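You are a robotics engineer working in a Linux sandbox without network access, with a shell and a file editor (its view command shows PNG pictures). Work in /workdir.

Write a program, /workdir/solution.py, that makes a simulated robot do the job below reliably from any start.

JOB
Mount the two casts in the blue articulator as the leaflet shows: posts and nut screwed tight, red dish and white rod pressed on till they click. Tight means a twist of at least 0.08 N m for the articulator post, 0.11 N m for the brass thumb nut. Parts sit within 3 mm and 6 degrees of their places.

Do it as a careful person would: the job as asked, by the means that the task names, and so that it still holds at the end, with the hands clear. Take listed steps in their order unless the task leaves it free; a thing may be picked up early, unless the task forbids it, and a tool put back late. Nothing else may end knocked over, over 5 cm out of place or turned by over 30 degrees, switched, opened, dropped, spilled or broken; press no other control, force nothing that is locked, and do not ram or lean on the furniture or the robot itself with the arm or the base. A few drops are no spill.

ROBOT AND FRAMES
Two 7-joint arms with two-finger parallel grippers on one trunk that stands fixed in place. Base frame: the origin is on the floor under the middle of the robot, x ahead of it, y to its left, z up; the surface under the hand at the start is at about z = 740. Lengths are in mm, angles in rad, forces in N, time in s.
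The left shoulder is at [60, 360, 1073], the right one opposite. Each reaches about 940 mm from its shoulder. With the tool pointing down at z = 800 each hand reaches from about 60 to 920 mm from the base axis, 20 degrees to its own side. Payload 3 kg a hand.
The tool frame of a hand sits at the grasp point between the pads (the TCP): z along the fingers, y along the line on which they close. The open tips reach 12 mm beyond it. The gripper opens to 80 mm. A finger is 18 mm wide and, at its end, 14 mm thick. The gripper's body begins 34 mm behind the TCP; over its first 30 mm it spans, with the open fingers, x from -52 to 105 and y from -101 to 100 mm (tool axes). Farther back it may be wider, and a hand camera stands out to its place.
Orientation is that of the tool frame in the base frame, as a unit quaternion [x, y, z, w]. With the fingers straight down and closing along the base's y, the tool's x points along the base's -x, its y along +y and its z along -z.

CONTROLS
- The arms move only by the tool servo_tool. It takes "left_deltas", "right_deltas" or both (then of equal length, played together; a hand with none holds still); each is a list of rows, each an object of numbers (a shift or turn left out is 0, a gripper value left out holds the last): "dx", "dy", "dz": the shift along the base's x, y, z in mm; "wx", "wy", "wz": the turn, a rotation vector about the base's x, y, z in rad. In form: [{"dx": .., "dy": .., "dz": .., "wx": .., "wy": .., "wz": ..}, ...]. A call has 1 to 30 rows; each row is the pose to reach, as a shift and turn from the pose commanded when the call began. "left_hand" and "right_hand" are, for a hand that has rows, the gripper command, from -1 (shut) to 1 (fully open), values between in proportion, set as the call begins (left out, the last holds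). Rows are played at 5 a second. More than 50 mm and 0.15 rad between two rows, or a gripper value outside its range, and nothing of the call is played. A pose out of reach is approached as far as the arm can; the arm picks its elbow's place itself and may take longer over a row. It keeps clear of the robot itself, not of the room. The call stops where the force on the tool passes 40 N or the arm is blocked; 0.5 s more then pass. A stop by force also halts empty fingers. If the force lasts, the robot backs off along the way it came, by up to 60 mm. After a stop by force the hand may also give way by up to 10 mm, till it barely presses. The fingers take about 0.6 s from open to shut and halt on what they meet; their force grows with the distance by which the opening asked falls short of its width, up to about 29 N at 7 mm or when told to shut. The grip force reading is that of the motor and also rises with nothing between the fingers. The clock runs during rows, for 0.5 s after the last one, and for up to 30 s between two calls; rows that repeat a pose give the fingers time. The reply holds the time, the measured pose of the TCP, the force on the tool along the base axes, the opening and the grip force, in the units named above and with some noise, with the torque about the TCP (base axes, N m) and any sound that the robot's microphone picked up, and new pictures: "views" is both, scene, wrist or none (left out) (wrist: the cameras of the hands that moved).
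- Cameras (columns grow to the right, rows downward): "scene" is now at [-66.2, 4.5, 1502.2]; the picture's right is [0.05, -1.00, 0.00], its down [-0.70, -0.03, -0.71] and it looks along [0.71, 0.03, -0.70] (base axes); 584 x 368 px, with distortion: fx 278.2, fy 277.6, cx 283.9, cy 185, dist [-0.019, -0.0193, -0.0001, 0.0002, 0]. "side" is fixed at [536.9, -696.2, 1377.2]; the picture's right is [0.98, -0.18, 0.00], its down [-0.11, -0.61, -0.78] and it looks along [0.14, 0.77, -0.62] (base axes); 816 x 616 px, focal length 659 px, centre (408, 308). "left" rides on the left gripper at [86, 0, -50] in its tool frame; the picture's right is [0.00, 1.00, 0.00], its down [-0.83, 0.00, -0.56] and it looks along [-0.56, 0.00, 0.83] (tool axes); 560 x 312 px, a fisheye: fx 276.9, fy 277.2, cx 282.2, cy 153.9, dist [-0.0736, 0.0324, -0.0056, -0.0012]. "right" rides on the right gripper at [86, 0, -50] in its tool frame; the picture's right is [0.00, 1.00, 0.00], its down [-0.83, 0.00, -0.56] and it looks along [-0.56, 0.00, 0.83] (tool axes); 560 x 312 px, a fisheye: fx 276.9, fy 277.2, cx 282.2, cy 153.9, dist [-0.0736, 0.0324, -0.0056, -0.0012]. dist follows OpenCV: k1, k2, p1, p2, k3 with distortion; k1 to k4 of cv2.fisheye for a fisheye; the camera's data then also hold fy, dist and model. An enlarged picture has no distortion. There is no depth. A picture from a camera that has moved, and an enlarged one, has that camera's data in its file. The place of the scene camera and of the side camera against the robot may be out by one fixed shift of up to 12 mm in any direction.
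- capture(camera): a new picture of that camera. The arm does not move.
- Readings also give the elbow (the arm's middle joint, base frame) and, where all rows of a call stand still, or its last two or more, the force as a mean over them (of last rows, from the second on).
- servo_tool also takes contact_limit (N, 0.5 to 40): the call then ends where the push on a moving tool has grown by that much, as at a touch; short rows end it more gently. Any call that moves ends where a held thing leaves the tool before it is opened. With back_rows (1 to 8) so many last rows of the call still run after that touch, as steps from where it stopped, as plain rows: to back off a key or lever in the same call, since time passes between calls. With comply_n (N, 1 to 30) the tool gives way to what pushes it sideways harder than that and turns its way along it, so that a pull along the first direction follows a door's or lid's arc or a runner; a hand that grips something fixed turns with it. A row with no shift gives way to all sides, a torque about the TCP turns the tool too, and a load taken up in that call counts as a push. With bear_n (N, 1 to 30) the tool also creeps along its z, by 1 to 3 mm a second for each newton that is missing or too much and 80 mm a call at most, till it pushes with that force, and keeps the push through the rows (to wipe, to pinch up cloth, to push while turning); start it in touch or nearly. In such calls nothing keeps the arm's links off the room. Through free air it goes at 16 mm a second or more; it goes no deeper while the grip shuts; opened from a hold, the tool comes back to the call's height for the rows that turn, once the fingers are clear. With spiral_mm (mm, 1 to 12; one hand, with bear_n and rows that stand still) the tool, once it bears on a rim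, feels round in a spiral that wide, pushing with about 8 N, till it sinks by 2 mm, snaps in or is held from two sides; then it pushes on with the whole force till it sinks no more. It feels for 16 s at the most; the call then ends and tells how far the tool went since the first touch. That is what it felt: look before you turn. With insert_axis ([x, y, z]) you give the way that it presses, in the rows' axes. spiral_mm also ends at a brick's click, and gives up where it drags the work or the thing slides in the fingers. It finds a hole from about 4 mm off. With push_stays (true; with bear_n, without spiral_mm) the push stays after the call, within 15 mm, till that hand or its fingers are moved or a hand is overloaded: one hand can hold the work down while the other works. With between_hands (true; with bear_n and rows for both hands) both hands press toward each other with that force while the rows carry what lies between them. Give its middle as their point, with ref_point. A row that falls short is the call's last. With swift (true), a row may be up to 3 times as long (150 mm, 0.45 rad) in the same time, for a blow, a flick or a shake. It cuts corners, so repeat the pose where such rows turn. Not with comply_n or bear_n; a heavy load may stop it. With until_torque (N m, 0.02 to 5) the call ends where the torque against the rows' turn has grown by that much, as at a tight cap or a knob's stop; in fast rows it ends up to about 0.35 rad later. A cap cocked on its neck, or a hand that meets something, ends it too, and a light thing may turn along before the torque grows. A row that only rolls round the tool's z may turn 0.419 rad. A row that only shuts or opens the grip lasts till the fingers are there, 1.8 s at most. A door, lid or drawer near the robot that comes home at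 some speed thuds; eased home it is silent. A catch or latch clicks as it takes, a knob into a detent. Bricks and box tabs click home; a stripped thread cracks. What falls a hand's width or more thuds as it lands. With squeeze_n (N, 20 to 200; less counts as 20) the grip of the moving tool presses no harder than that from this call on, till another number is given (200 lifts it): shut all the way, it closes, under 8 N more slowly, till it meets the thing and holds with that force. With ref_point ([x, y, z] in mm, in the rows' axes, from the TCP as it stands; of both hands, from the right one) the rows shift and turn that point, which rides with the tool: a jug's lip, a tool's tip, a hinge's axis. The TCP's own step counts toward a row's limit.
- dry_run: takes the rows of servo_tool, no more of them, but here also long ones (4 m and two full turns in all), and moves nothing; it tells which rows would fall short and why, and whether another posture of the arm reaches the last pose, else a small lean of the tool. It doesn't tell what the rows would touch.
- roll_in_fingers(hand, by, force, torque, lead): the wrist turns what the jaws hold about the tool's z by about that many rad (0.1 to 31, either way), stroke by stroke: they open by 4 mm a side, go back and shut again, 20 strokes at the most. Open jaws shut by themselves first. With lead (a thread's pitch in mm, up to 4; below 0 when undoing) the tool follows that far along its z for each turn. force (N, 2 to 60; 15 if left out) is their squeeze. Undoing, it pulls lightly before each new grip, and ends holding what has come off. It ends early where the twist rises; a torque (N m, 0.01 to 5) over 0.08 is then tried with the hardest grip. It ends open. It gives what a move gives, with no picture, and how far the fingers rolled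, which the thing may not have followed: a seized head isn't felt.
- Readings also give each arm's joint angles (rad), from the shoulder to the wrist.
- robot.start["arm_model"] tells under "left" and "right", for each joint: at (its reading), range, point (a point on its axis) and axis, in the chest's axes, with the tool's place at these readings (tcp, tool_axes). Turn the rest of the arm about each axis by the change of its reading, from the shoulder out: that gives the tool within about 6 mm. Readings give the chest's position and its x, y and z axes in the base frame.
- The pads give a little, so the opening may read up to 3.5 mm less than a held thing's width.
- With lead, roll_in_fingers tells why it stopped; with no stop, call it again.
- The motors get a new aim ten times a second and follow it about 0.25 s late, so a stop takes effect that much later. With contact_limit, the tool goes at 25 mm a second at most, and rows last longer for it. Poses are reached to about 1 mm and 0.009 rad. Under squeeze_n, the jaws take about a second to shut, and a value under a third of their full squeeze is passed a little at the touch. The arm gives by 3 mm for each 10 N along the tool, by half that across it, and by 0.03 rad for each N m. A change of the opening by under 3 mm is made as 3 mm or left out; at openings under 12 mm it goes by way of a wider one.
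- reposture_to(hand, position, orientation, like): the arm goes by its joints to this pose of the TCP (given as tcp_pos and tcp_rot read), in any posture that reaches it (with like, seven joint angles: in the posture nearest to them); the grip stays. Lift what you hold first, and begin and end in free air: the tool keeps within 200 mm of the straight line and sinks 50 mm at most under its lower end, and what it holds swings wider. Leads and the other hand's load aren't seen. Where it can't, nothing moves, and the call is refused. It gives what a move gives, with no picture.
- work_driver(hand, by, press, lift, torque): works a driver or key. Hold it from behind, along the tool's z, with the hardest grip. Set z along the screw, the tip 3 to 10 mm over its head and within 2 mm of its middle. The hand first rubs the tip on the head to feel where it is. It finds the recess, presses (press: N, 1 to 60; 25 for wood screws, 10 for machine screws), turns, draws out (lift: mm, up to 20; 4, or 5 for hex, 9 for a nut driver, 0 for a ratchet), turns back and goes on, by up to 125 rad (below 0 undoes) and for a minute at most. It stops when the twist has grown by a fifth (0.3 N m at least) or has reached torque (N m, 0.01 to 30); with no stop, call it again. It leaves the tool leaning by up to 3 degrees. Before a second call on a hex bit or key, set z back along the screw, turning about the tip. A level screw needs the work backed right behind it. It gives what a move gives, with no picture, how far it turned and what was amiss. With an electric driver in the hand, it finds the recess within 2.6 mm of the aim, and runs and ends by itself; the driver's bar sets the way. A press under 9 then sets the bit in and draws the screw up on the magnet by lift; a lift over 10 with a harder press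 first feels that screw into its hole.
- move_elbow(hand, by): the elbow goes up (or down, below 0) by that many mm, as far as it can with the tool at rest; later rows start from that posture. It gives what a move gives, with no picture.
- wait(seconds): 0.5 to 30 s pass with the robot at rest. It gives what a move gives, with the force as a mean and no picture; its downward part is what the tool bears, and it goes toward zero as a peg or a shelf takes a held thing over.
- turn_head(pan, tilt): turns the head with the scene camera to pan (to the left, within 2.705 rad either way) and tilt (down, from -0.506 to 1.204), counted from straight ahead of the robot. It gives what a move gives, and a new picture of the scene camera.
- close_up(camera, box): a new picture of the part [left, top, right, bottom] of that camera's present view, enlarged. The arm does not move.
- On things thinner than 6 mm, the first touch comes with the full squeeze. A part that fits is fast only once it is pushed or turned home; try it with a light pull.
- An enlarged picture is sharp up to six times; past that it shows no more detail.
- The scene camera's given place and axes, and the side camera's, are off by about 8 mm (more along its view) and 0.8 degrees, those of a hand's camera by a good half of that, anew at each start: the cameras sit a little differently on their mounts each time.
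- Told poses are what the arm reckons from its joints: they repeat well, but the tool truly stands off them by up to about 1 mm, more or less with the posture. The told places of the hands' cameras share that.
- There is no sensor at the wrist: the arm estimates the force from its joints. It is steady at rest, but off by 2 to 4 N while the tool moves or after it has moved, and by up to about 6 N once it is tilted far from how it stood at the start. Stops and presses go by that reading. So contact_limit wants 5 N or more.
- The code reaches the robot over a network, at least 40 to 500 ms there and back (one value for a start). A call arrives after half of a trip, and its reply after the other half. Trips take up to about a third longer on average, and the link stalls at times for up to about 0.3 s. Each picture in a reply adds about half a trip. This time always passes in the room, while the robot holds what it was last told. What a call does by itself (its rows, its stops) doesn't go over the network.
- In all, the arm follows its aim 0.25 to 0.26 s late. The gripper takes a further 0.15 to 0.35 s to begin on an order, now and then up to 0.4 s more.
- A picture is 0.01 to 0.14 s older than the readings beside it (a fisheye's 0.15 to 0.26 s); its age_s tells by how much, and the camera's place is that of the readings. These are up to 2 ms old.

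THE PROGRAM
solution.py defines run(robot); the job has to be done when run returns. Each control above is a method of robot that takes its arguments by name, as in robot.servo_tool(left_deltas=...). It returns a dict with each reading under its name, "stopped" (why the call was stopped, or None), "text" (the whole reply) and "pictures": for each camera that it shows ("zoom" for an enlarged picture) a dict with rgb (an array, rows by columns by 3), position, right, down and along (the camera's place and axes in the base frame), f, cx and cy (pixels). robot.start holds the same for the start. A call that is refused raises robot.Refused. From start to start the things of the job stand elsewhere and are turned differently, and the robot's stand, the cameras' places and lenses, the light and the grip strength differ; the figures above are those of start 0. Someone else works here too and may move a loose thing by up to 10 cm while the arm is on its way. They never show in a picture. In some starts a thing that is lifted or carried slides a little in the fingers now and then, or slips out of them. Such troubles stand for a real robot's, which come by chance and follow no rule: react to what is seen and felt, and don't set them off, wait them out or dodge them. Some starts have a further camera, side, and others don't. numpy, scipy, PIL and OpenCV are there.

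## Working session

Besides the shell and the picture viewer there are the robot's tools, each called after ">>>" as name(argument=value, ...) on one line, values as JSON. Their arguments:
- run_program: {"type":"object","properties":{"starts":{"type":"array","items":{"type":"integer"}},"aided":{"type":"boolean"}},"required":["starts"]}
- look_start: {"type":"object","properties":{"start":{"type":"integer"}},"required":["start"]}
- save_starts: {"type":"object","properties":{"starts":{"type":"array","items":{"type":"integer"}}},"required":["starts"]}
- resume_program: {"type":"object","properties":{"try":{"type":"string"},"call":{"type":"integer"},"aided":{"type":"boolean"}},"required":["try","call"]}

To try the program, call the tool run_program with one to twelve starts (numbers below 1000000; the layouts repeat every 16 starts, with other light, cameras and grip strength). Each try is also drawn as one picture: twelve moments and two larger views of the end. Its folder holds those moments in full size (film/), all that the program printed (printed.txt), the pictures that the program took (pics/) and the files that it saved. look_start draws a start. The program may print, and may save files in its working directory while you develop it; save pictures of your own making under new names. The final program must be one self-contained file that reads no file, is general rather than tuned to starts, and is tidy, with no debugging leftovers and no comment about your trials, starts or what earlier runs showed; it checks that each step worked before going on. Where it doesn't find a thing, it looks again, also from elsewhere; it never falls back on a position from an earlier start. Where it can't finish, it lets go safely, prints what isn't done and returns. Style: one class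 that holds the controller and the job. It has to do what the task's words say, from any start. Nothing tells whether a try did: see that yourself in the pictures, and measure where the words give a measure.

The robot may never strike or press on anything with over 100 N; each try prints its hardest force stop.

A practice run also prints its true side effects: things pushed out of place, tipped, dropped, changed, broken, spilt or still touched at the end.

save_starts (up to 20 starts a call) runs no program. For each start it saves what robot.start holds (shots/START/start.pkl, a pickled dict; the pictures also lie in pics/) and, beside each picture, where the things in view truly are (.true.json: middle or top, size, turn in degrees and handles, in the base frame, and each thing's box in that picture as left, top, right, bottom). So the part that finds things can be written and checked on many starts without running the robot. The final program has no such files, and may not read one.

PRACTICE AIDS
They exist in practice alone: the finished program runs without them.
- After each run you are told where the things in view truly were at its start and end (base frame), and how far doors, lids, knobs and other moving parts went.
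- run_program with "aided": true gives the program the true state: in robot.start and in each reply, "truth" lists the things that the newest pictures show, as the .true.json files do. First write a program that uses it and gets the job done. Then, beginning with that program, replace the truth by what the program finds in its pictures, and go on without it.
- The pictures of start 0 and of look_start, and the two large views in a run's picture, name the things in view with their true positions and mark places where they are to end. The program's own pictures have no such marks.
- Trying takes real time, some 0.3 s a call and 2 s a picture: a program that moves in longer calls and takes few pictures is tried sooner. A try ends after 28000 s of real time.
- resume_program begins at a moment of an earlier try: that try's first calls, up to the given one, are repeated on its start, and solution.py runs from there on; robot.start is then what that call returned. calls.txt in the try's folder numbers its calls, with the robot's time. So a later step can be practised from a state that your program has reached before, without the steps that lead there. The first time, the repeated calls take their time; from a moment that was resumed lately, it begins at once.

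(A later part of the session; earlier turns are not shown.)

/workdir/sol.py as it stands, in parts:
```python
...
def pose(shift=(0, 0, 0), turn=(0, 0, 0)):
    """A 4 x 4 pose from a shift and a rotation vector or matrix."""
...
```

```bash
cd /workdir; sort -n /tmp/mem.txt | tail -1; cat > lg.sh <<'E'
# lg.sh RUN START [from-pattern] : compact log
f=runs/$(printf %03d $((10#$1)))_start$2/log.txt
sed -n "/${3:-.}/,/${4:-ZZZZ}/p" $f | grep -v 'fit follow_frame' | sed -E 's/the force on the tool changed by as much as was asked.*/touch/; s/stopped in row/row/; s/ \((left|right) hand\)//; s/stopped: the twist at the wrist rose to the torque asked for/TIGHT/; s/; the commanded pose.*//; s/ +/ /g; s/.contact_limit.: /cl/' | cut -c1-210
E
chmod +x lg.sh; ./lg.sh 15 9 'place bow'
```

```text
2143
 667 #238 place bow
 692 fit measure bow 2 0.64/0.60 (706.0 -259.9 748.4|y0.0 l0.1) d [-0.2 -0.2 0.4]
 692 fit measure bow 1 0.65/0.59 (706.2 -259.9 748.3|y0.0 l0.1) d [ 0.2 0. -0.1]
 692 #248 take bow right cost9.2 (732.0 -259.9 775.0|y0 t0.0) -> (684.3 30.7 877.9|y-3 t0.0) open64 aside-7
 699 creep short 0.2 (732.5 -267.1 775.2|y-0 t0.1)
 701 width 38.1
 708 held 0.52 [-0.8 -0.2 -0.7] [ 0. -0. -0.]
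 708 fit refit orange plate 3 0.52/0.41 (658.8 32.7 850.2|y-2.1 l0.3) d [0.1 0.5 0.3]
 708 #254 insert bow right 
 714 creep short 3.0 (684.6 32.0 878.1|y-3 t0.2)
 714 insert True [0.1 0.3 1. ]
 723 fit check bow 2 0.53/0.46 (657.9 32.9 850.9|y-2.2 l0.4) d [-0.6 -0.4 0. ]
 723 CHECK bow (-0.6 -0.0 1.0|y-0.1 l0.4) nominal (0.1 2.2 1.0|y-1.5 l0.3)
 723 #262 place nut
 739 fit measure nut 2 0.44/0.38 (618.9 -81.6 749.4|y-0.7 l1.1) d [ 0.1 -0.6 1.4]
 739 fit measure nut 1 0.55/0.47 (618.7 -81.3 749.2|y8.1 l1.2) d [-0.2 0.3 -0.1]
 739 #266 take nut right cost2.5 (618.9 -81.6 765.6|y60 t0.0) -> (657.9 32.9 889.5|y-2 t0.0) open43 aside0
 744 creep short 0.3 (618.5 -80.8 765.9|y60 t0.1)
 746 width 26.4
 753 held 0.33 [-0.6 0.5 -1.2] [-0.4 2.5 0. ]
 753 fit refit bow 3 0.51/0.44 (658.2 32.8 851.0|y-2.1 l0.2) d [ 0.1 -0. 0.2]
 753 #272 insert nut right 
 756 #275 servo {cl7.0} [658.7 33. 896.3] F [-0. 1. -0.] w 26.4 | row 7: touch
 758 creep short 9.8 (658.7 33.0 896.3|y-2 t2.8)
 758 #276 servo {'bear_n': 9, 'spiral_mm': 4, 'insert_axis': [0, 0, -1]} [655.1 32.3 894.1] F [ 2. -1. 7.] w 26.4 | the right tool went since the first touch: [-3.8, -0.8, -1.9]
 775 #277 servo {cl5.5} [655.1 32.2 894.1] F [ 3. 0. -0.] w 26.4 | row 4: touch
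 776 creep short 7.6 (655.1 32.2 894.1|y-3 t2.8)
 776 insert True [-3. -0.8 5.6]
 784 fit check nut 2 0.34/0.26 (656.4 31.4 879.0|y-62.8 l0.1) d [1.2 0.7 1.2]
 784 CHECK nut (-1.8 -1.5 6.8|y-0.0 l0.1) nominal (-1.5 0.7 6.8|y-1.4 l0.0)
 784 #282 screw nut
 797 fit check nut 2 0.45/0.35 (656.5 32.4 879.6|y-2.5 l1.0) d [-0.3 0.4 -0.1]
 797 CHECK nut (-2.1 -1.2 6.7|y0.0 l1.0) nominal (-1.8 1.0 6.7|y-1.4 l0.8)
 804 creep short -0.2 (659.2 33.4 893.7|y-74 t0.3)
 804 #290 roll_ {'by': 25, 'force': 20, 'torque': 0.17, 'lead': 1} [658. 33.4 891.4] F [ 0. -1. 3.] w 38.7 | fingers rolled: 18.675 / strokes: 7
 868 #291 roll_ {'by': 25, 'force': 20, 'torque': 0.17, 'lead': 1} [658.5 33.4 891. ] F [0. 1. 2.] w 38.7 | fingers rolled: 15.708 / strokes: 6
 930 #292 roll_ {'by': 25, 'force': 20, 'torque': 0.17, 'lead': 1} [658. 33.4 890.9] F [-1. -1. 3.] w 38.7 | fingers rolled: 3.211 / strokes: 4 / TIGHT
 963 #293 roll_ {'by': 25, 'force': 20, 'torque': 0.17, 'lead': 1} [658.3 33.6 891. ] F [-0. -1. 2.] w 38.7 | fingers rolled: 0.035 / strokes: 2 / TIGHT
 985 fit check nut 2 0.40/0.30 (657.5 31.2 873.6|y-2.0 l0.8) d [ 1. -1.2 -5.9]
 985 CHECK nut (-1.1 -2.3 0.8|y-0.0 l0.8) nominal (-0.9 -0.1 0.8|y-1.4 l0.0)
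 985 #299 place white rod
 994 fit measure rod 2 0.60/0.56 (662.8 -146.3 756.4|y10.1 l90.3) d [0.5 0.3 0.9]
 994 fit measure rod 1 0.79/0.75 (662.6 -146.4 755.6|y10.1 l90.2) d [-0.7 -0.1 0.2]
 994 #303 take rod left cost9.9 (628.3 -152.4 765.2|y-170 t44.3) -> (707.0 40.6 907.8|y-92 t46.0) open30 aside0
 1000 creep short 0.4 (627.9 -152.4 765.3|y-170 t44.2)
 1002 width 13.2
 1011 held 0.54 [-0.2 -0.2 0.6] [-0.2 0. 0.4]
 1026 held 0.46 [-0.5 -0.1 0.1] [-0.1 0.5 0.2]
 1026 fit refit bow 3 0.63/0.46 (658.6 31.5 851.6|y-2.4 l0.0) d [ 0.1 -1.9 -1.1]
 1026 #316 insert white rod left 
 1028 #319 servo {cl7.0} [707.4 39.5 910.8] F [-0. -2. 4.] w 13.2 | row 11: touch
 1031 creep short 3.9 (707.4 39.5 910.8|y-92 t46.8)
 1031 insert True [ 0.3 -0. 1.9]
 1031 #320 servo {cl29} [707. 38.9 909. ] F [-4. -2. 25.] w 13.2 | heard: snap
 1043 fit check rod 2 0.56/0.43 (706.6 29.6 873.6|y88.0 l0.0) d [ 0.6 0.6 -0.1]
 1043 CHECK white rod (-0.7 -0.4 0.1|y0.0 l0.0) nominal (-0.4 -1.3 0.1|y-1.5 l0.0)
 1043 #326 place guide pin
 1054 #329 untangle right
 1075 fit measure guide pin 2 0.51/0.44 (727.5 -152.5 748.9|y7.7 l0.2) d [-0.6 0.6 0.3]
 1075 fit measure guide pin 1 0.45/0.40 (727.6 -152.0 748.0|y7.7 l0.3) d [ 0.2 0.5 -0.9]
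 1075 #337 take guide pin right cost1.1 (727.5 -153.0 879.9|y98 t0.2) -> (584.3 33.9 898.9|y88 t0.0) open32 aside0
 1081 creep short 0.2 (727.4 -152.7 880.0|y98 t0.1)
 1082 width 15.6
 1090 held 0.46 [-1.6 -0.2 0.6] [-0.1 2.6 -0.1]
 1090 fit refit bow 3 0.62/0.53 (658.3 30.9 851.0|y-2.2 l0.0) d [ 0. -0.1 -0.1]
 1090 #343 insert guide pin right 
 1095 creep short 0.6 (584.3 32.9 1009.4|y87 t2.5)
 1095 #347 servo {cl7.0} [584.1 32. 938.5] F [-2. 1. 1.] w 15.6 | row 17: touch
 1099 creep short 40.2 (584.1 32.0 938.5|y88 t2.5)
 1099 #348 servo {'bear_n': 9, 'spiral_mm': 4, 'insert_axis': [0, 0, -1]} [581. 34. 938.1] F [-3. -2. 10.] w 15.6 | the right tool went since the first touch: [-3.2, 2.0, -0.4]
 1116 #349 servo {cl5.5} [581.5 34.3 938.2] F [-0. -1. 1.] w 15.6 | row 2: touch
 1117 creep short 39.9 (581.5 34.3 938.2|y87 t2.7)
 1117 #350 servo {'bear_n': 9, 'spiral_mm': 4, 'insert_axis': [0, 0, -1]} [581.1 37.3 938.5] F [-3. -0. 8.] w 15.6 | the right tool went since the first touch: [0.1, 3.1, 0.5]
 1134 #351 servo {cl5.5} [581.6 37. 938.2] F [-0. 0. -0.] w 15.6 | row 3: touch
 1136 creep short 39.9 (581.6 37.0 938.2|y87 t2.5)
 1136 insert False [-2.5 4.5 37.9]
 1140 #353 servo {} [630.2 -90.6 942.9] F [-1. 1. -0.] w 15.6 | heard: thud
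 1159 held 0.54 [-0.5 0.1 0.8] [-0.2 -4.5 -0.1]
 1159 fit refit bow 3 0.03/0.01 (658.5 31.3 856.2|y-1.8 l0.0) d [-0.1 -0.7 -0. ]
 1161 held 0.56 [-0.2 0.3 0.2] [-0. 0. -0.]
 1161 fit refit bow 3 0.02/0.01 (660.9 34.7 877.6|y-0.9 l0.0) d [ 0.7 -0. 0. ]
 1164 held 0.55 [-0.1 0. -0. ] [ 0.2 -0. -0. ]
 1164 fit refit bow 3 0.04/0.01 (659.4 33.7 877.4|y-1.4 l0.0) d [-0.8 -1.1 -0.2]
 1164 #363 insert guide pin right 
 1169 creep short -0.6 (586.5 34.4 1035.8|y89 t2.1)
 1176 creep short 0.4 (586.1 34.5 926.2|y89 t2.1)
 1176 insert True [-0.3 0.6 -1.7]
 1184 fit check guide pin 2 0.14/0.04 (569.8 38.9 807.9|y-0.2 l0.0) d [-16.1 0.9 1.4]
 1184 PRINT guide pin: the guide pin doesn't sit in its place
 1184 #372 place guide pin
 1184 #372 search guide pin
 1200 #378 relay guide pin guide pin
 1223 fit measure guide pin 2 0.41/0.38 (555.2 63.7 740.0|y-100.1 l85.6) d [-5.8 1.6 0.8]
 1223 fit measure guide pin 1 0.41/0.39 (555.2 62.8 739.7|y-100.0 l85.9) d [-0.2 0.1 -0.8]
 1223 #385 take guide pin left cost2.6 (570.4 193.4 759.0|y-97 t4.4) -> (706.0 323.5 765.0|y-90 t0.0) open32 aside0
 1229 creep short 0.2 (570.1 193.1 759.2|y-96 t4.6)
 1231 width 14.7
 1234 #389 set_down 
 1236 held 0.60 [-1.6 -0.3 1.2] [ 0.1 -1.8 0.6]
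 1238 #393 servo {cl5.5} [706.4 323.9 766.8] F [ 1. -1. 4.] w 14.7 | row 10: touch
 1240 creep short 2.9 (706.4 323.9 766.8|y-89 t1.9)
 1244 PRINT guide pin: found no way to take it
 1244 #395 place guide pin
 1244 #395 relay guide pin guide pin
 1253 fit measure guide pin 2 0.45/0.41 (706.7 193.0 749.5|y-90.0 l86.3) d [-6.9 0.1 2. ]
 1253 fit measure guide pin 1 0.50/0.46 (706.7 192.5 749.2|y-90.0 l86.5) d [-0.3 0. -0.5]
 1253 #399 take guide pin left cost1.9 (706.7 323.7 764.9|y-90 t3.7) -> (658.0 307.2 763.0|y-90 t0.0) open32 aside0
 1259 creep short 0.3 (706.9 323.8 765.2|y-90 t3.7)
 1260 width 14.7
 1263 #403 set_down 
 1264 held 0.61 [-1.9 0. 0.4] [ 0. -0.1 -0. ]
 1266 #407 servo {cl5.5} [659.2 309.2 764.9] F [1. 0. 2.] w 14.7 | row 10: touch
 1269 creep short 3.7 (659.2 309.2 764.9|y-90 t0.5)
 1272 PRINT guide pin: found no way to take it
 1272 #409 place guide pin
 1272 #409 relay guide pin guide pin
 1281 fit measure guide pin 2 0.44/0.39 (659.2 176.4 755.1|y-90.6 l89.0) d [-1.9 0.1 0.6]
 1281 fit measure guide pin 1 0.35/0.31 (658.9 175.6 755.2|y-90.7 l89.2) d [ 0.1 -0.3 -0.8]
 1281 #413 take guide pin left cost1.9 (657.0 307.3 764.5|y-89 t1.0) -> (678.9 305.1 763.0|y-45 t0.0) open32 aside0
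 1287 creep short -0.0 (657.3 307.3 764.5|y-89 t1.4)
 1289 width 14.7
 1292 #417 set_down 
 1294 held 0.52 [-2.2 -1. 0.9] [0.4 2.1 1. ]
 1296 #421 servo {cl5.5} [678.2 306.9 764.3] F [1. 1. 4.] w 14.7 | row 9: touch
 1299 creep short 3.1 (678.2 306.9 764.3|y-44 t1.7)
 1302 PRINT guide pin: found no way to take it
 1302 #423 place guide pin
 1302 #423 relay guide pin guide pin
 1311 fit measure guide pin 2 0.55/0.48 (772.7 215.1 752.3|y-44.2 l87.8) d [-4.2 2.9 1.6]
 1311 fit measure guide pin 1 0.53/0.48 (773.4 214.6 751.8|y131.6 l87.8) d [ 0.5 -0.1 -0.9]
 1311 #427 take guide pin left cost2.0 (680.3 307.8 764.3|y-45 t2.2) -> (658.0 307.1 763.0|y-90 t0.0) open32 aside0
 1317 creep short 0.2 (680.8 307.7 764.5|y-45 t2.4)
 1318 width 14.7
 1321 #431 set_down 
 1324 held 0.60 [-1.5 0. 0.5] [-0. 0.4 -0.1]
 1326 #435 servo {cl5.5} [659.3 308.6 763.8] F [0. 0. 2.] w 14.7 | row 10: touch
 1328 creep short 2.6 (659.3 308.6 763.8|y-90 t0.3)
 1332 PRINT guide pin: found no way to take it
 1332 #437 place guide pin
 1332 #437 relay guide pin guide pin
 1341 fit measure guide pin 2 0.48/0.41 (659.9 177.6 752.8|y-90.1 l88.0) d [-3.1 0.6 1.3]
 1341 fit measure guide pin 1 0.43/0.38 (659.9 176.8 752.9|y-90.1 l88.2) d [ 0. -0. -0.7]
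 1341 #441 take guide pin left cost2.0 (659.8 308.5 764.5|y-90 t2.0) -> (678.9 305.2 763.0|y-45 t0.0) open32 aside0
 1347 creep short 0.0 (660.3 308.7 764.5|y-90 t1.9)
 1348 width 14.7
 1351 #445 set_down 
 1354 held 0.52 [-1.4 0.4 0.6] [-0.2 0.8 0.2]
 1356 #449 servo {cl5.5} [677.8 306.9 764.4] F [ 0. -0. 4.] w 14.7 | row 10: touch
 1358 creep short 3.3 (677.8 306.9 764.4|y-45 t0.9)
 1362 PRINT guide pin: found no way to take it
 1364 PRINT Not done: guide pin
 1364 real 2065 s, cpu 63 s
```

View /workdir/runs/015_start9/film.png

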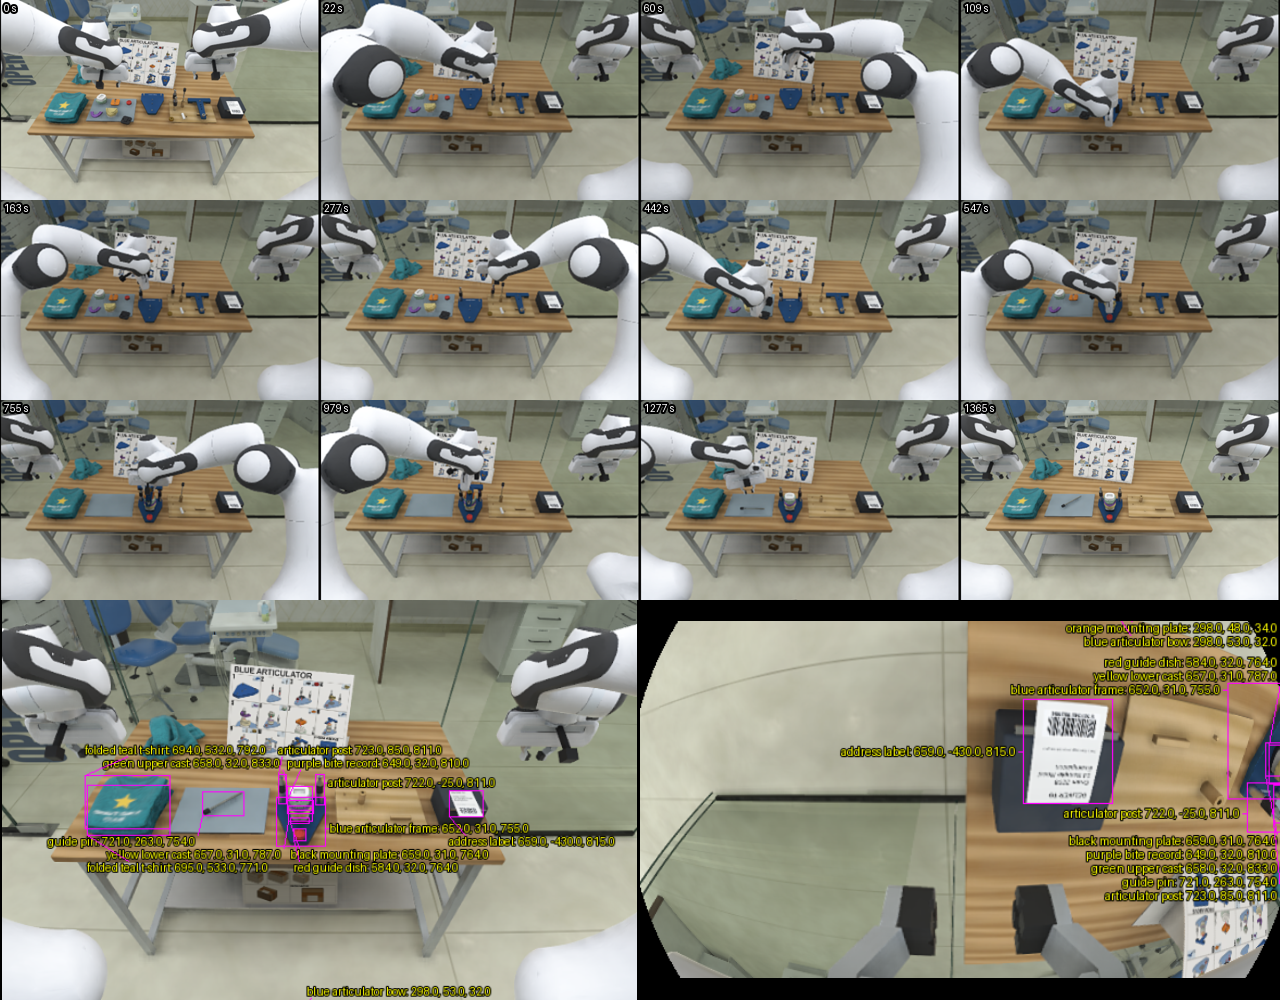

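```bash
cd /workdir && for s in 3 7; do echo "== $s"; ./lg.sh 15 $s 'place bow' | grep -v 'fit measure\|fit check' | head -62 | cut -c1-170; done
```

```text
== 3
 714 #228 place bow
 739 #237 take bow right cost11.5 (782.3 -209.8 775.0|y-0 t10.0) -> (715.6 76.4 877.9|y-4 t10.0) open64 aside-7
 747 creep short -0.8 (782.8 -216.4 774.3|y-0 t9.9)
 749 width 38.1
 757 held 0.64 [-0.2 0.7 -0.8] [ 0. -0. 0.1]
 757 fit refit orange plate 3 0.00/0.00 (689.7 78.7 850.1|y-4.5 l0.5) d [0. 0. 0.]
 757 #243 insert bow right 
 764 creep short 2.7 (716.4 76.2 877.1|y-5 t10.1)
 764 insert True [ 0.4 -0.3 0.7]
 773 CHECK bow (0.4 -0.2 0.7|y-0.2 l0.3) nominal (0.9 1.6 0.7|y-1.1 l0.3)
 773 #251 place nut
 792 #255 take nut right cost5.9 (690.0 -54.8 765.6|y90 t0.0) -> (690.1 78.3 890.1|y85 t0.0) open43 aside0
 799 creep short 0.2 (690.2 -55.2 765.8|y90 t0.5)
 801 width 26.2
 807 held 0.51 [-0.3 -1. -1.2] [ 0.4 2.1 -0. ]
 807 fit refit bow 3 0.62/0.54 (690.1 78.4 851.3|y-4.7 l0.3) d [-0.1 0. -0.1]
 807 #261 insert nut right 
 809 #263 servo {cl7.0} [690.2 78.9 896.1] F [ 0. -2. -0.] w 26.2 | row 7: touch
 812 creep short 8.9 (690.2 78.9 896.1|y85 t2.0)
 812 insert True [0.4 0.4 6.9]
 820 CHECK nut (-0.6 0.2 6.7|y-0.0 l1.2) nominal (0.2 1.9 6.7|y-1.0 l1.2)
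 820 #268 screw nut
 834 CHECK nut (-0.3 0.6 6.2|y-0.0 l0.5) nominal (0.5 2.3 6.2|y-1.0 l0.5)
 842 creep short 0.4 (690.4 77.2 894.1|y-69 t0.4)
 842 #276 roll_ {'by': 25, 'force': 20, 'torque': 0.17, 'lead': 1} [689.7 78.6 892.2] F [-1. 1. -0.] w 38.6 | fingers rolled: 18.675 / strokes: 7
 907 #277 roll_ {'by': 25, 'force': 20, 'torque': 0.17, 'lead': 1} [688.6 77.9 890.9] F [-1. 0. -0.] w 38.6 | fingers rolled: 15.708 / strokes: 6
 969 #278 roll_ {'by': 25, 'force': 20, 'torque': 0.17, 'lead': 1} [688.4 78.1 890.5] F [-0. 1. 1.] w 38.7 | fingers rolled: 4.032 / strokes: 4 / TIGHT
 1005 #279 roll_ {'by': 25, 'force': 20, 'torque': 0.17, 'lead': 1} [688.4 78.1 890.7] F [-0. 1. 0.] w 38.7 | fingers rolled: 0.017 / strokes: 2 / TIGHT
 1028 CHECK nut (-0.9 -0.6 0.5|y0.0 l1.8) nominal (-0.1 1.0 0.5|y-1.0 l1.8)
 1028 #285 place white rod
 1028 #285 relay rod white rod
 1042 #289 take rod left cost7.3 (705.8 -107.2 765.4|y12 t22.0) -> (735.8 285.5 762.8|y-0 t8.0) open60 aside0
 1049 creep short 0.4 (705.5 -107.4 765.6|y12 t22.0)
 1051 width 43.4
 1054 #293 set_down 
 1062 held 0.43 [ 0.1 -1. -0.3] [ 0. -0.2 0.2]
 1064 #298 servo {cl5.5} [735.9 286.1 764.4] F [-1. 1. 1.] w 43.4 | row 10: touch
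 1067 creep short 3.8 (735.9 286.1 764.4|y0 t7.8)
 1082 #304 take rod left cost9.5 (731.3 278.6 765.9|y-90 t21.4) -> (738.6 82.4 902.2|y-95 t68.0) open30 aside0
 1088 creep short -0.4 (731.8 278.9 765.6|y-90 t21.2)
 1090 width 12.7
 1099 held 0.28 [-1. 0.9 2.2] [-0.9 7.7 0.5]
 1124 held 0.26 [-0.2 -0.2 0.6] [-0. 1.6 0.2]
 1124 fit refit bow 3 0.59/0.49 (689.9 77.5 851.6|y-5.4 l0.6) d [-0.4 -0.3 0.1]
 1124 #318 insert white rod left 
 1127 #321 servo {cl7.0} [738.3 84.7 909.9] F [-0. 2. -2.] w 12.7 | row 5: touch
 1129 creep short 10.6 (738.3 84.7 909.9|y-95 t77.7)
 1129 #322 servo {'bear_n': 9, 'spiral_mm': 4, 'insert_axis': [0, 0, -1]} [737.8 88.8 901.7] F [-0. 0. 2.] w 12.7 | the left tool went since the first touch: [-0.5, 4.0, 
 1139 creep short 2.0 (737.9 88.8 901.3|y-96 t78.5)
 1139 insert True [-0.8 4. -0. ]
 1154 CHECK white rod (-0.8 1.2 2.2|y-0.0 l0.7) nominal (-0.4 1.1 2.2|y-1.7 l0.9)
 1154 #330 press white rod
 1158 #332 servo {cl7.0} [738.3 73.9 930.4] F [-0. 0. 2.] w 0.0 | row 13: touch
 1162 creep short 3.8 (738.3 73.9 930.4|y-158 t0.0)
 1162 #333 servo {cl29} [739.1 73.9 929.2] F [-4. 3. 17.] w 0.0 | heard: snap
 1180 CHECK white rod (-0.4 0.4 0.6|y-0.0 l0.8) nominal (-0.0 0.3 0.6|y-1.7 l1.2)
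 1180 #339 place guide pin
 1209 #348 take guide pin right cost2.2 (778.3 -102.8 879.4|y85 t0.1) -> (615.8 85.0 899.1|y85 t0.0) open32 aside0
 1216 creep short -0.1 (778.2 -102.4 879.3|y85 t0.3)
 1217 width 15.8
 1225 held 0.55 [-1.5 -0.7 0.3] [-0.2 -1.3 0. ]
 1225 fit refit bow 3 0.72/0.61 (689.6 77.5 851.3|y-3.1 l2.5) d [ 0.1 -0.5 0.1]
== 7
 715 #246 place bow
 741 #256 take bow right cost8.8 (782.4 -310.4 775.0|y-0 t0.0) -> (704.2 -34.4 877.2|y-2 t0.0) open78 aside-14
 748 creep short 1.4 (782.4 -323.9 776.4|y-0 t0.3)
 751 width 37.7
 759 held 0.61 [-0. 0.5 -0.7] [ 0.1 -0.1 -0.7]
 759 fit refit orange plate 3 0.23/0.06 (678.8 -33.3 849.4|y-2.5 l0.3) d [0.5 0.1 0.1]
 759 #263 insert bow right 
 760 #265 servo {cl7.0} [704.2 -33.5 879.4] F [1. 1. 0.] w 37.7 | row 13: touch
 764 creep short 3.3 (704.2 -33.5 879.4|y-3 t0.2)
 764 insert True [0.1 0.8 1.3]
 772 CHECK bow (0.0 0.8 0.9|y-0.3 l0.6) nominal (-0.2 -0.7 0.9|y-0.9 l0.6)
 772 #270 place nut
 789 #275 take nut right cost2.5 (666.0 -150.6 765.6|y60 t0.0) -> (678.3 -32.8 889.9|y-3 t0.0) open43 aside0
 794 creep short -0.7 (665.5 -150.6 764.9|y60 t0.3)
 796 width 24.4
 803 held 0.31 [-0. 0.5 -1.5] [ 0.1 2.1 -0. ]
 803 fit refit bow 3 0.53/0.45 (678.4 -32.9 851.2|y-2.4 l0.5) d [ 0.1 -0.1 0. ]
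 803 #281 insert nut right 
 806 #284 servo {cl7.0} [678.5 -32.5 895. ] F [ 0. -0. -0.] w 24.4 | row 7: touch
 808 creep short 9.3 (678.5 -32.5 895.0|y-2 t1.9)
 808 insert True [0.3 0.4 7.3]
 816 CHECK nut (1.1 -0.2 6.7|y-0.0 l1.0) nominal (1.0 -0.9 6.7|y-0.8 l0.9)
 816 #289 screw nut
 830 CHECK nut (0.4 0.1 6.2|y-0.0 l0.0) nominal (0.3 -0.6 6.2|y-0.8 l0.0)
 837 creep short -0.1 (680.8 -32.3 894.4|y-77 t0.3)
 837 #297 roll_ {'by': 25, 'force': 20, 'torque': 0.17, 'lead': 1} [679.9 -31.3 891.5] F [-0. 2. 1.] w 41.1 | fingers rolled: 18.675 / strokes: 7
 903 #298 roll_ {'by': 25, 'force': 20, 'torque': 0.17, 'lead': 1} [680.3 -30.2 889.7] F [-0. 2. 1.] w 40.7 | fingers rolled: 15.533 / strokes: 6
 966 #299 roll_ {'by': 25, 'force': 20, 'torque': 0.17, 'lead': 1} [679.8 -29.7 889.1] F [-0. 1. 2.] w 38.9 | fingers rolled: 4.014 / strokes: 4 / TIGHT
 1003 #300 roll_ {'by': 25, 'force': 20, 'torque': 0.17, 'lead': 1} [679.7 -29.9 889.1] F [-0. -0. 3.] w 38.9 | fingers rolled: 0.017 / strokes: 2 / TIGHT
 1026 CHECK nut (0.9 2.1 1.0|y0.0 l0.4) nominal (0.8 1.4 1.0|y-0.8 l0.0)
 1026 #306 place white rod
 1050 #315 take rod right cost11.3 (726.3 -210.4 764.3|y12 t32.6) -> (719.0 -29.8 901.0|y147 t57.0) open30 aside0
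 1057 creep short 0.2 (725.8 -211.0 764.2|y12 t32.6)
 1058 width 12.9
 1070 held 0.74 [-0.2 -0.7 -0.7] [-0. 0.3 -0.8]
 1070 fit refit bow 3 0.75/0.63 (677.9 -30.0 850.3|y-3.0 l0.0) d [-0.9 2.4 -0.5]
 1070 #322 insert white rod right 
 1072 #325 servo {cl7.0} [719. -27.8 904. ] F [-2. -1. 1.] w 12.9 | row 10: touch
 1075 creep short 4.7 (719.0 -27.8 904.0|y146 t56.7)
 1075 insert True [0.2 0.3 2.7]
 1075 #326 servo {cl29} [719. -27.5 902.4] F [-5. -3. 20.] w 12.9 | heard: snap
 1090 CHECK white rod (2.5 0.4 1.0|y-0.0 l0.0) nominal (1.4 1.0 0.9|y-1.2 l0.0)
 1090 #332 place guide pin
 1102 #336 take guide pin right cost1.2 (778.1 -203.1 879.5|y92 t0.2) -> (603.4 -26.2 897.7|y87 t0.0) open32 aside0
 1109 creep short -0.2 (778.2 -203.4 879.3|y92 t0.6)
 1110 width 15.9
 1117 held 0.60 [-1.8 -0. 0.3] [ 0.1 -3.2 0. ]
 1117 fit refit bow 3 0.48/0.38 (678.7 -29.8 849.7|y-2.7 l0.0) d [ 0.6 0.3 -0.9]
 1117 #342 insert guide pin right 
 1123 creep short 0.6 (604.6 -28.1 1008.0|y87 t3.6)
 1123 #346 servo {cl7.0} [604.6 -29.1 927.5] F [-2. -1. 1.] w 15.9 | row 19: touch
 1128 creep short 30.6 (604.6 -29.1 927.5|y87 t3.6)
 1128 #347 servo {'bear_n': 9, 'spiral_mm': 4, 'insert_axis': [0, 0, -1]} [590.1 -26.9 898.3] F [ 0. 1. -0.] w 15.9 | the right tool went since the first touch: [-14.3, 1
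 1136 creep short 1.3 (590.0 -26.8 898.2|y87 t7.6)
 1136 insert True [-14.7 1.6 -0.7]
 1138 #350 servo {} [584.2 -24.7 941.1] F [-1. 1. -1.] w 25.9 | heard: thud, thud
 1145 PRINT guide pin: the guide pin doesn't sit in its place
 1145 #353 place guide pin
 1145 #353 search guide pin
 1192 PRINT guide pin: the guide pin isn't in sight
 1192 #378 place guide pin
 1192 #378 search guide pin
```

```bash
cd /workdir && ./lg.sh 15 2 'place bow' | grep -v 'fit measure' | head -50 | cut -c1-170; for s in 9 2 3 7; do echo "== $s"; ./lg.sh 15 $s . 'place bow' | grep 'PRINT\|CHECK\|held\|insert [TF]\|bear_n\|relay\|search' | sed -E 's/nominal.*//' | cut -c1-130 | tr '\n' ';' | sed -E 's/; [0-9]+ held/;h/g; s/; [0-9]+ insert True/ i/g; s/; [0-9]+ CHECK/ C/g; s/;h/\nh/g'; echo; done
```

```text
 691 #250 place bow
 717 #260 take bow right cost9.2 (732.5 -309.7 775.0|y-0 t0.0) -> (703.8 -16.9 877.9|y0 t0.0) open64 aside-7
 724 creep short -0.2 (732.6 -316.7 774.8|y0 t0.4)
 725 width 38.1
 732 held 0.52 [-0.3 -0.1 -0.6] [-0.1 -0. 0. ]
 732 fit refit orange plate 3 0.38/0.33 (677.7 -16.7 850.2|y0.4 l0.2) d [-0.1 0.2 -0.3]
 732 #266 insert bow right 
 738 creep short 2.6 (704.3 -16.9 877.7|y0 t0.4)
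 738 insert True [ 0.8 -0.6 0.6]
 745 fit check bow 2 0.53/0.46 (678.2 -17.2 851.2|y0.4 l0.2) d [-0.1 -0.1 0.3]
 745 CHECK bow (0.8 -0.6 0.9|y-0.1 l0.2) nominal (1.6 1.0 0.9|y0.4 l0.0)
 745 #274 place nut
 757 #278 take nut right cost13.0 (645.6 -116.9 762.4|y80 t12.3) -> (672.5 -18.8 887.5|y15 t35.0) open43 aside0
 763 creep short -0.1 (645.7 -116.6 762.3|y79 t12.5)
 765 width 26.2
 772 held 0.51 [ 0.6 -0. -1.2] [-0.5 -0.1 0.3]
 785 held 0.54 [0.7 0.1 0.2] [-0.2 0. 0.1]
 785 fit refit bow 3 0.59/0.42 (678.4 -17.5 851.1|y0.3 l0.0) d [ 0.2 -0.1 -0.4]
 785 #290 insert nut right 
 786 #292 servo {cl7.0} [674.5 -18.4 899.7] F [-1. -1. -0.] w 26.2 | row 5: touch
 788 creep short 13.9 (674.5 -18.4 899.7|y15 t35.0)
 788 #293 servo {'bear_n': 9, 'spiral_mm': 4, 'insert_axis': [0, 0, -1]} [671.3 -16.7 894.4] F [-1. 2. 2.] w 26.2 | the right tool went since the first touch: [-3.6, 1.7,
 796 #294 servo {cl5.5} [671.2 -17. 894.4] F [0. 3. 0.] w 26.2 | row 5: touch
 797 creep short 8.6 (671.2 -17.0 894.4|y15 t35.2)
 797 insert True [-3.5 1.7 6.6]
 804 fit check nut 2 0.38/0.25 (676.0 -16.1 879.4|y-149.6 l0.4) d [-0.6 1. 0.2]
 804 CHECK nut (-2.3 1.3 6.8|y-0.0 l0.4) nominal (-0.5 2.1 6.8|y0.3 l0.0)
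 804 #299 screw nut
 816 fit check nut 2 0.36/0.28 (676.2 -15.9 879.7|y1.0 l0.9) d [0.1 0.5 0.1]
 816 PRINT nut: the nut doesn't sit in its place
 816 #304 place nut
 832 #309 take nut right cost2.1 (676.4 -16.0 896.8|y2 t0.0) -> (678.3 -17.6 890.4|y0 t0.0) open43 aside0
 837 creep short 0.0 (676.5 -16.0 896.8|y3 t1.0)
 839 width 25.9
 842 held 0.30 [-1.1 0.2 -0.6] [ 0.1 9.9 -0. ]
 842 fit refit bow 3 0.22/0.16 (676.7 -17.7 851.1|y-0.0 l0.0) d [-1.8 -0.4 0.3]
 845 held 0.49 [-1. -0. 0.1] [ 0.4 8.7 -0.1]
 845 fit refit bow 3 0.22/0.15 (676.5 -18.4 851.3|y-0.4 l0.0) d [-0.3 -0.7 0. ]
 847 held 0.44 [ 0.2 -0.1 0.2] [ 0.2 0.3 -0.1]
 847 fit refit bow 3 0.24/0.16 (676.4 -18.7 851.3|y-0.6 l0.0) d [ 0. -0.5 -1.1]
 847 #319 insert nut right 
 849 #322 servo {cl7.0} [675.3 -18.6 902.4] F [-0. -0. -0.] w 24.5 | row 5: touch
 851 creep short 13.8 (675.3 -18.6 902.4|y-1 t18.9)
 851 #323 servo {'bear_n': 9, 'spiral_mm': 4, 'insert_axis': [0, 0, -1]} [675.6 -17.2 897.1] F [-0. 1. -0.] w 24.5 | the right tool went since the first touch: [0.0, 1.4,
 860 #324 servo {cl5.5} [675.6 -17.2 897.3] F [-1. 2. -1.] w 24.5 | row 5: touch
 862 creep short 8.7 (675.6 -17.2 897.3|y-5 t18.2)
 862 insert True [0.9 1.4 6.7]
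 868 fit check nut 2 0.30/0.24 (677.4 -17.9 879.7|y-5.0 l0.0) d [ 0.5 -1.1 -1.5]
 868 CHECK nut (1.1 0.4 5.5|y-0.0 l0.0) nominal (0.9 -0.4 5.1|y-0.7 l0.0)
 868 #329 screw nut
== 9
 145 held 0.71 [-0.4 0.6 -1.6] [ 0.5 0.2 -0.1] i [0.6 0.5 4.7] C left post (-0.6 0.2 5.0|y-0.0 l0.2)  C left post (-0.0 -0.0 1.2|y0.0 l0.2) 
h 0.68 [-0.9 0.6 -0.8] [ 0.1 0.3 -0. ] i [-0.2 -0.2 4.4] C right post (0.0 0.0 4.8|y0.0 l0.1)  C right post (-0.1 -0.4 1.1|y-0.0 l0.1) 
h 0.44 [-2.3 0.3 -0.7] [0.2 0.3 0.1] i [-0.1 -0.2 0.3] C black plate (0.4 0.1 0.6|y-0.0 l0.6) 
h 0.45 [-1.7 -0.3 -0.6] [0.2 1. 0. ] i [ 0.3 -0.5 1. ] C red dish (-0.1 -0.0 0.2|y-0.0 l0.6) 
h 0.36 [-0.1 -0.5 -0.8] [ 0.3 -0.3 -0.1] i [ 0.4 -0.4 0.1] C lower cast (0.3 0.2 0.3|y0.1 l0.1) 
h 0.54 [-0.5 -0.3 -0.6] [-0.1 0.6 0.6] i [0.4 0. 0.2] C bite record (-0.5 -0.0 0.9|y-0.5 l0.8) 
h 0.52 [-1. -0.2 -1.3] [ 0.1 0.3 -0.2] i [ 0.2 -0.5 0.5] C upper cast (0.6 0.5 0.8|y-0.3 l0.4) 
h 0.52 [-1. -0.5 -0.7] [-0. 0.5 -0.1] i [ 0.2 -0.5 0.3] C orange plate (-0.1 0.6 0.4|y-0.7 l0.5) 
h 0.52 [-0.8 -0.2 -0.7] [ 0. -0. -0.] i [0.1 0.3 1. ] C bow (-0.6 -0.0 1.0|y-0.1 l0.4) 
h 0.33 [-0.6 0.5 -1.2] [-0.4 2.5 0. ]; 758 #276 servo {'bear_n': 9, 'spiral_mm': 4, 'insert_axis': [0, 0, -1]} [655.1 32.3 894.1] F [ 2. -1. 7.] w 26.4 | the right tool i [-3. -0.8 5.6] C nut (-1.8 -1.5 6.8|y-0.0 l0.1)  C nut (-2.1 -1.2 6.7|y0.0 l1.0)  C nut (-1.1 -2.3 0.8|y-0.0 l0.8) 
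h 0.54 [-0.2 -0.2 0.6] [-0.2 0. 0.4]
h 0.46 [-0.5 -0.1 0.1] [-0.1 0.5 0.2] i [ 0.3 -0. 1.9] C white rod (-0.7 -0.4 0.1|y0.0 l0.0) 
h 0.46 [-1.6 -0.2 0.6] [-0.1 2.6 -0.1]; 1099 #348 servo {'bear_n': 9, 'spiral_mm': 4, 'insert_axis': [0, 0, -1]} [581. 34. 938.1] F [-3. -2. 10.] w 15.6 | the right tool; 1117 #350 servo {'bear_n': 9, 'spiral_mm': 4, 'insert_axis': [0, 0, -1]} [581.1 37.3 938.5] F [-3. -0. 8.] w 15.6 | the right too; 1136 insert False [-2.5 4.5 37.9]
h 0.54 [-0.5 0.1 0.8] [-0.2 -4.5 -0.1]
h 0.56 [-0.2 0.3 0.2] [-0. 0. -0.]
h 0.55 [-0.1 0. -0. ] [ 0.2 -0. -0. ] i [-0.3 0.6 -1.7]; 1184 PRINT guide pin: the guide pin doesn't sit in its place; 1184 #372 search guide pin; 1200 #378 relay guide pin guide pin
h 0.60 [-1.6 -0.3 1.2] [ 0.1 -1.8 0.6]; 1244 PRINT guide pin: found no way to take it; 1244 #395 relay guide pin guide pin
h 0.61 [-1.9 0. 0.4] [ 0. -0.1 -0. ]; 1272 PRINT guide pin: found no way to take it; 1272 #409 relay guide pin guide pin
h 0.52 [-2.2 -1. 0.9] [0.4 2.1 1. ]; 1302 PRINT guide pin: found no way to take it; 1302 #423 relay guide pin guide pin
h 0.60 [-1.5 0. 0.5] [-0. 0.4 -0.1]; 1332 PRINT guide pin: found no way to take it; 1332 #437 relay guide pin guide pin
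h 0.52 [-1.4 0.4 0.6] [-0.2 0.8 0.2]; 1362 PRINT guide pin: found no way to take it; 1364 PRINT Not done: guide pin;
== 2
 154 held 0.69 [-1. 0.9 -0.8] [ 0.5 0.2 -0.1] i [0.3 0.4 4.6] C left post (0.1 0.4 4.6|y-0.0 l0.3)  C left post (0.0 -0.3 4.6|y0.0 l0.2)  C left post (-0.4 0.9 1.5|y-0.0 l0.3) 
h 0.63 [-1.2 -1.1 -0.7] [-0.7 0.5 -0. ] i [0.4 0.3 4.1] C right post (-0.2 -0.5 4.6|y0.0 l0.0)  C right post (0.4 -0.6 0.8|y0.0 l0.1) 
h 0.38 [-1.2 0.5 -0.8] [ 0. 0.2 -0. ] i [-0.1 -1.3 -0.1] C black plate (0.3 0.3 0.1|y-0.1 l0.5) 
h 0.41 [-1.8 0.4 -0.7] [-0. 1. 0.] i [ 0.8 -0.3 1.5] C red dish (0.0 -0.1 0.2|y0.0 l0.3) 
h 0.35 [-0.6 0.5 -0.9] [ 0.3 -0.2 0.1] i [ 0.4 -0.8 0.4] C lower cast (0.4 -0.0 0.4|y0.4 l0.4) 
h 0.54 [-0.9 0. -1.2] [-0.2 0.6 -0.1] i [ 0.5 -0.4 1. ] C bite record (0.3 -0.5 0.8|y-0.5 l0.6) 
h 0.48 [-1. -0. -0.1] [-0.3 0.2 0. ] i [ 0.2 -0.1 0.4] C upper cast (0.1 0.9 0.6|y0.0 l0.6) 
h 0.46 [-1.1 -0.4 -0.7] [-0.2 0.6 -0.2] i [ 0.6 -0.1 0.2] C orange plate (0.2 0.6 0.6|y-0.6 l0.4) 
h 0.52 [-0.3 -0.1 -0.6] [-0.1 -0. 0. ] i [ 0.8 -0.6 0.6] C bow (0.8 -0.6 0.9|y-0.1 l0.2) 
h 0.51 [ 0.6 -0. -1.2] [-0.5 -0.1 0.3]
h 0.54 [0.7 0.1 0.2] [-0.2 0. 0.1]; 788 #293 servo {'bear_n': 9, 'spiral_mm': 4, 'insert_axis': [0, 0, -1]} [671.3 -16.7 894.4] F [-1. 2. 2.] w 26.2 | the right tool i [-3.5 1.7 6.6] C nut (-2.3 1.3 6.8|y-0.0 l0.4) ; 816 PRINT nut: the nut doesn't sit in its place
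h 0.30 [-1.1 0.2 -0.6] [ 0.1 9.9 -0. ]
h 0.49 [-1. -0. 0.1] [ 0.4 8.7 -0.1]
h 0.44 [ 0.2 -0.1 0.2] [ 0.2 0.3 -0.1]; 851 #323 servo {'bear_n': 9, 'spiral_mm': 4, 'insert_axis': [0, 0, -1]} [675.6 -17.2 897.1] F [-0. 1. -0.] w 24.5 | the right too i [0.9 1.4 6.7] C nut (1.1 0.4 5.5|y-0.0 l0.0) ; 881 PRINT nut: the nut doesn't sit in its place
h 0.40 [-0.8 -0.7 -1.2] [ 0.2 1. -0. ]; 914 #348 search frame; 952 PRINT nut: the frame isn't in sight; 968 PRINT nut: the left arm didn't get there (row 2: the force on the tool passed its limit at 40 N (the readings are from after 
h 0.39 [ 0. 0.1 -4. ] [-0.4 -4.5 -0.1]
h 0.22 [-2.6 0.3 -4. ] [-0.3 10.2 0. ]; 1010 #397 search frame; 1048 PRINT nut: the frame isn't in sight; 1064 PRINT nut: the left arm didn't get there (out of reach)
h 0.31 [ 0.3 -0.7 -1.4] [ 0.4 -4.9 0. ]; 1079 PRINT Not done: nut, white rod, guide pin;
== 3
 165 held 0.70 [-0.6 0.3 -1.2] [ 0.1 -0.1 -0. ] i [-0.2 0.3 4.2] C left post (-0.0 0.1 4.7|y-0.0 l0.1)  C left post (0.1 -0.0 1.2|y0.0 l0.1) 
h 0.61 [-0.2 0.3 -1.5] [ 0.2 -0.3 -0.2] i [ 0. -0.1 4.5] C right post (0.0 0.1 4.8|y-0.0 l0.0)  C right post (0.3 0.1 0.7|y-0.0 l0.0) 
h 0.42 [-0.7 0.1 -0.5] [0. 0.1 0. ] i [ 0.5 -0.5 -0.3] C black plate (0.3 0.2 0.4|y-0.2 l0.7) 
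h 0.43 [-1.3 0.2 -0.3] [ 0.2 1. -0. ] i [ 0.7 -0.5 0.8] C red dish (0.1 0.1 0.3|y-0.0 l0.5) 
h 0.36 [ 0.3 0.5 -1. ] [ 0.5 -0.5 0.1] i [0.4 0.1 0.5] C lower cast (0.6 -0.1 0.3|y-0.1 l0.4) 
h 0.52 [-1.2 -1.4 -1.2] [-0.2 0.3 0.5] i [0.4 0.1 1. ] C bite record (-0.3 0.4 1.0|y-0.3 l0.8) 
h 0.46 [-0.4 0.6 -1.3] [-0.1 0.1 0.4] i [ 0.6 -0.3 0.7] C upper cast (0.5 0.6 1.0|y0.6 l0.5) 
h 0.45 [-0.6 1.3 -0.6] [-0.1 0.4 0.1] i [-0. 0.4 0.4] C orange plate (-0.5 0.7 0.5|y-0.8 l0.5) 
h 0.64 [-0.2 0.7 -0.8] [ 0. -0. 0.1] i [ 0.4 -0.3 0.7] C bow (0.4 -0.2 0.7|y-0.2 l0.3) 
h 0.51 [-0.3 -1. -1.2] [ 0.4 2.1 -0. ] i [0.4 0.4 6.9] C nut (-0.6 0.2 6.7|y-0.0 l1.2)  C nut (-0.3 0.6 6.2|y-0.0 l0.5)  C nut (-0.9 -0.6 0.5|y0.0 l1.8) ; 1028 #285 relay rod white rod
h 0.43 [ 0.1 -1. -0.3] [ 0. -0.2 0.2]
h 0.28 [-1. 0.9 2.2] [-0.9 7.7 0.5]
h 0.26 [-0.2 -0.2 0.6] [-0. 1.6 0.2]; 1129 #322 servo {'bear_n': 9, 'spiral_mm': 4, 'insert_axis': [0, 0, -1]} [737.8 88.8 901.7] F [-0. 0. 2.] w 12.7 | the left tool  i [-0.8 4. -0. ] C white rod (-0.8 1.2 2.2|y-0.0 l0.7)  C white rod (-0.4 0.4 0.6|y-0.0 l0.8) 
h 0.55 [-1.5 -0.7 0.3] [-0.2 -1.3 0. ]; 1236 #359 servo {'bear_n': 9, 'spiral_mm': 4, 'insert_axis': [0, 0, -1]} [613. 81.6 916.1] F [ 0. -1. -1.] w 15.7 | the right too; 1255 #361 servo {'bear_n': 9, 'spiral_mm': 4, 'insert_axis': [0, 0, -1]} [614.7 77.5 909.8] F [-1. -2. 2.] w 15.7 | the right too; 1274 insert False [-0.3 -2.7 10.2]
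h 0.54 [-0.4 -0.1 0.4] [-0. 0.4 0. ] i [ 0. 0.1 -0.2]; 1321 PRINT guide pin: the guide pin doesn't sit in its place; 1321 #378 search guide pin
h 0.67 [ 0.1 0.5 -0.8] [-0.6 -0.8 0.1]
h 0.66 [ 0.2 -0.1 -0.1] [ 0.2 0. -0.1]; 1423 #411 servo {'bear_n': 9, 'spiral_mm': 4, 'insert_axis': [0, 0, -1]} [604.5 88.6 887.2] F [-1. 0. 2.] w 14.6 | the left tool  i [-3.4 0.1 -1.5]; 1452 #417 search frame; 1495 PRINT guide pin: the frame isn't in sight; 1503 PRINT The casts are mounted.;
== 7
 144 held 0.72 [-0.4 -0.8 -1.3] [-0.8 -0. 0.1] i [0.8 0.5 5.2] C left post (-0.2 0.5 4.8|y-0.0 l0.3)  C left post (0.1 -0.4 4.4|y0.0 l0.1)  C left post (0.2 -0.3 0.1|y0.0 l0.1) 
h 0.69 [-1.4 -0.2 -1.1] [0.3 0.2 0. ] i [-0.2 -1. 4.9] C right post (-0.4 -0.5 5.3|y0.0 l0.2)  C right post (-0.2 -0.2 1.4|y-0.0 l0.2) 
h 0.44 [-0.8 1. -1.1] [ 0.1 0.3 -0. ] i [ 0.3 -0.2 -0.3] C black plate (0.0 -0.5 0.1|y0.0 l0.2) 
h 0.53 [-1. 0.6 -1.6] [-0.1 -0. 0. ]; 540 #166 servo {'bear_n': 9, 'spiral_mm': 4, 'insert_axis': [0, 0, -1]} [606. -29.8 775.1] F [-6. 2. 5.] w 30.7 | the left tool w i [-3.1 -0.5 1.1] C red dish (0.1 0.0 0.1|y-0.0 l0.3) 
h 0.35 [ 0.1 1.1 -1.6] [ 0. 0.5 -0.3] i [ 0.5 -0.3 0. ] C lower cast (0.3 -0.2 0.2|y-0.1 l0.3) 
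h 0.53 [ 0.2 -0.2 -1.4] [0.1 0.5 0.2] i [-0.2 -0.4 0.5] C bite record (-0.2 -0.4 0.9|y-0.2 l0.5) 
h 0.49 [-0.1 1. -1.8] [-0.2 -0.2 0.2] i [-0.3 -0.6 0.4] C upper cast (-0.4 -0.7 0.0|y-0.5 l0.3) 
h 0.45 [-0.7 0.6 -1.6] [0.1 0.3 0. ] i [ 0.4 -0.4 -0.2] C orange plate (-0.1 0.2 0.2|y-0.1 l0.3) 
h 0.61 [-0. 0.5 -0.7] [ 0.1 -0.1 -0.7] i [0.1 0.8 1.3] C bow (0.0 0.8 0.9|y-0.3 l0.6) 
h 0.31 [-0. 0.5 -1.5] [ 0.1 2.1 -0. ] i [0.3 0.4 7.3] C nut (1.1 -0.2 6.7|y-0.0 l1.0)  C nut (0.4 0.1 6.2|y-0.0 l0.0)  C nut (0.9 2.1 1.0|y0.0 l0.4) 
h 0.74 [-0.2 -0.7 -0.7] [-0. 0.3 -0.8] i [0.2 0.3 2.7] C white rod (2.5 0.4 1.0|y-0.0 l0.0) 
h 0.60 [-1.8 -0. 0.3] [ 0.1 -3.2 0. ]; 1128 #347 servo {'bear_n': 9, 'spiral_mm': 4, 'insert_axis': [0, 0, -1]} [590.1 -26.9 898.3] F [ 0. 1. -0.] w 15.9 | the right to i [-14.7 1.6 -0.7]; 1145 PRINT guide pin: the guide pin doesn't sit in its place; 1145 #353 search guide pin; 1192 PRINT guide pin: the guide pin isn't in sight; 1192 #378 search guide pin; 1242 PRINT guide pin: the guide pin isn't in sight; 1242 #403 search guide pin; 1259 #409 relay guide pin guide pin; 1259 PRINT guide pin: found no way to take it; 1259 #409 relay guide pin guide pin; 1259 PRINT guide pin: found no way to take it; 1259 #409 relay guide pin guide pin; 1259 PRINT guide pin: found no way to take it; 1281 PRINT Not done: guide pin;
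```

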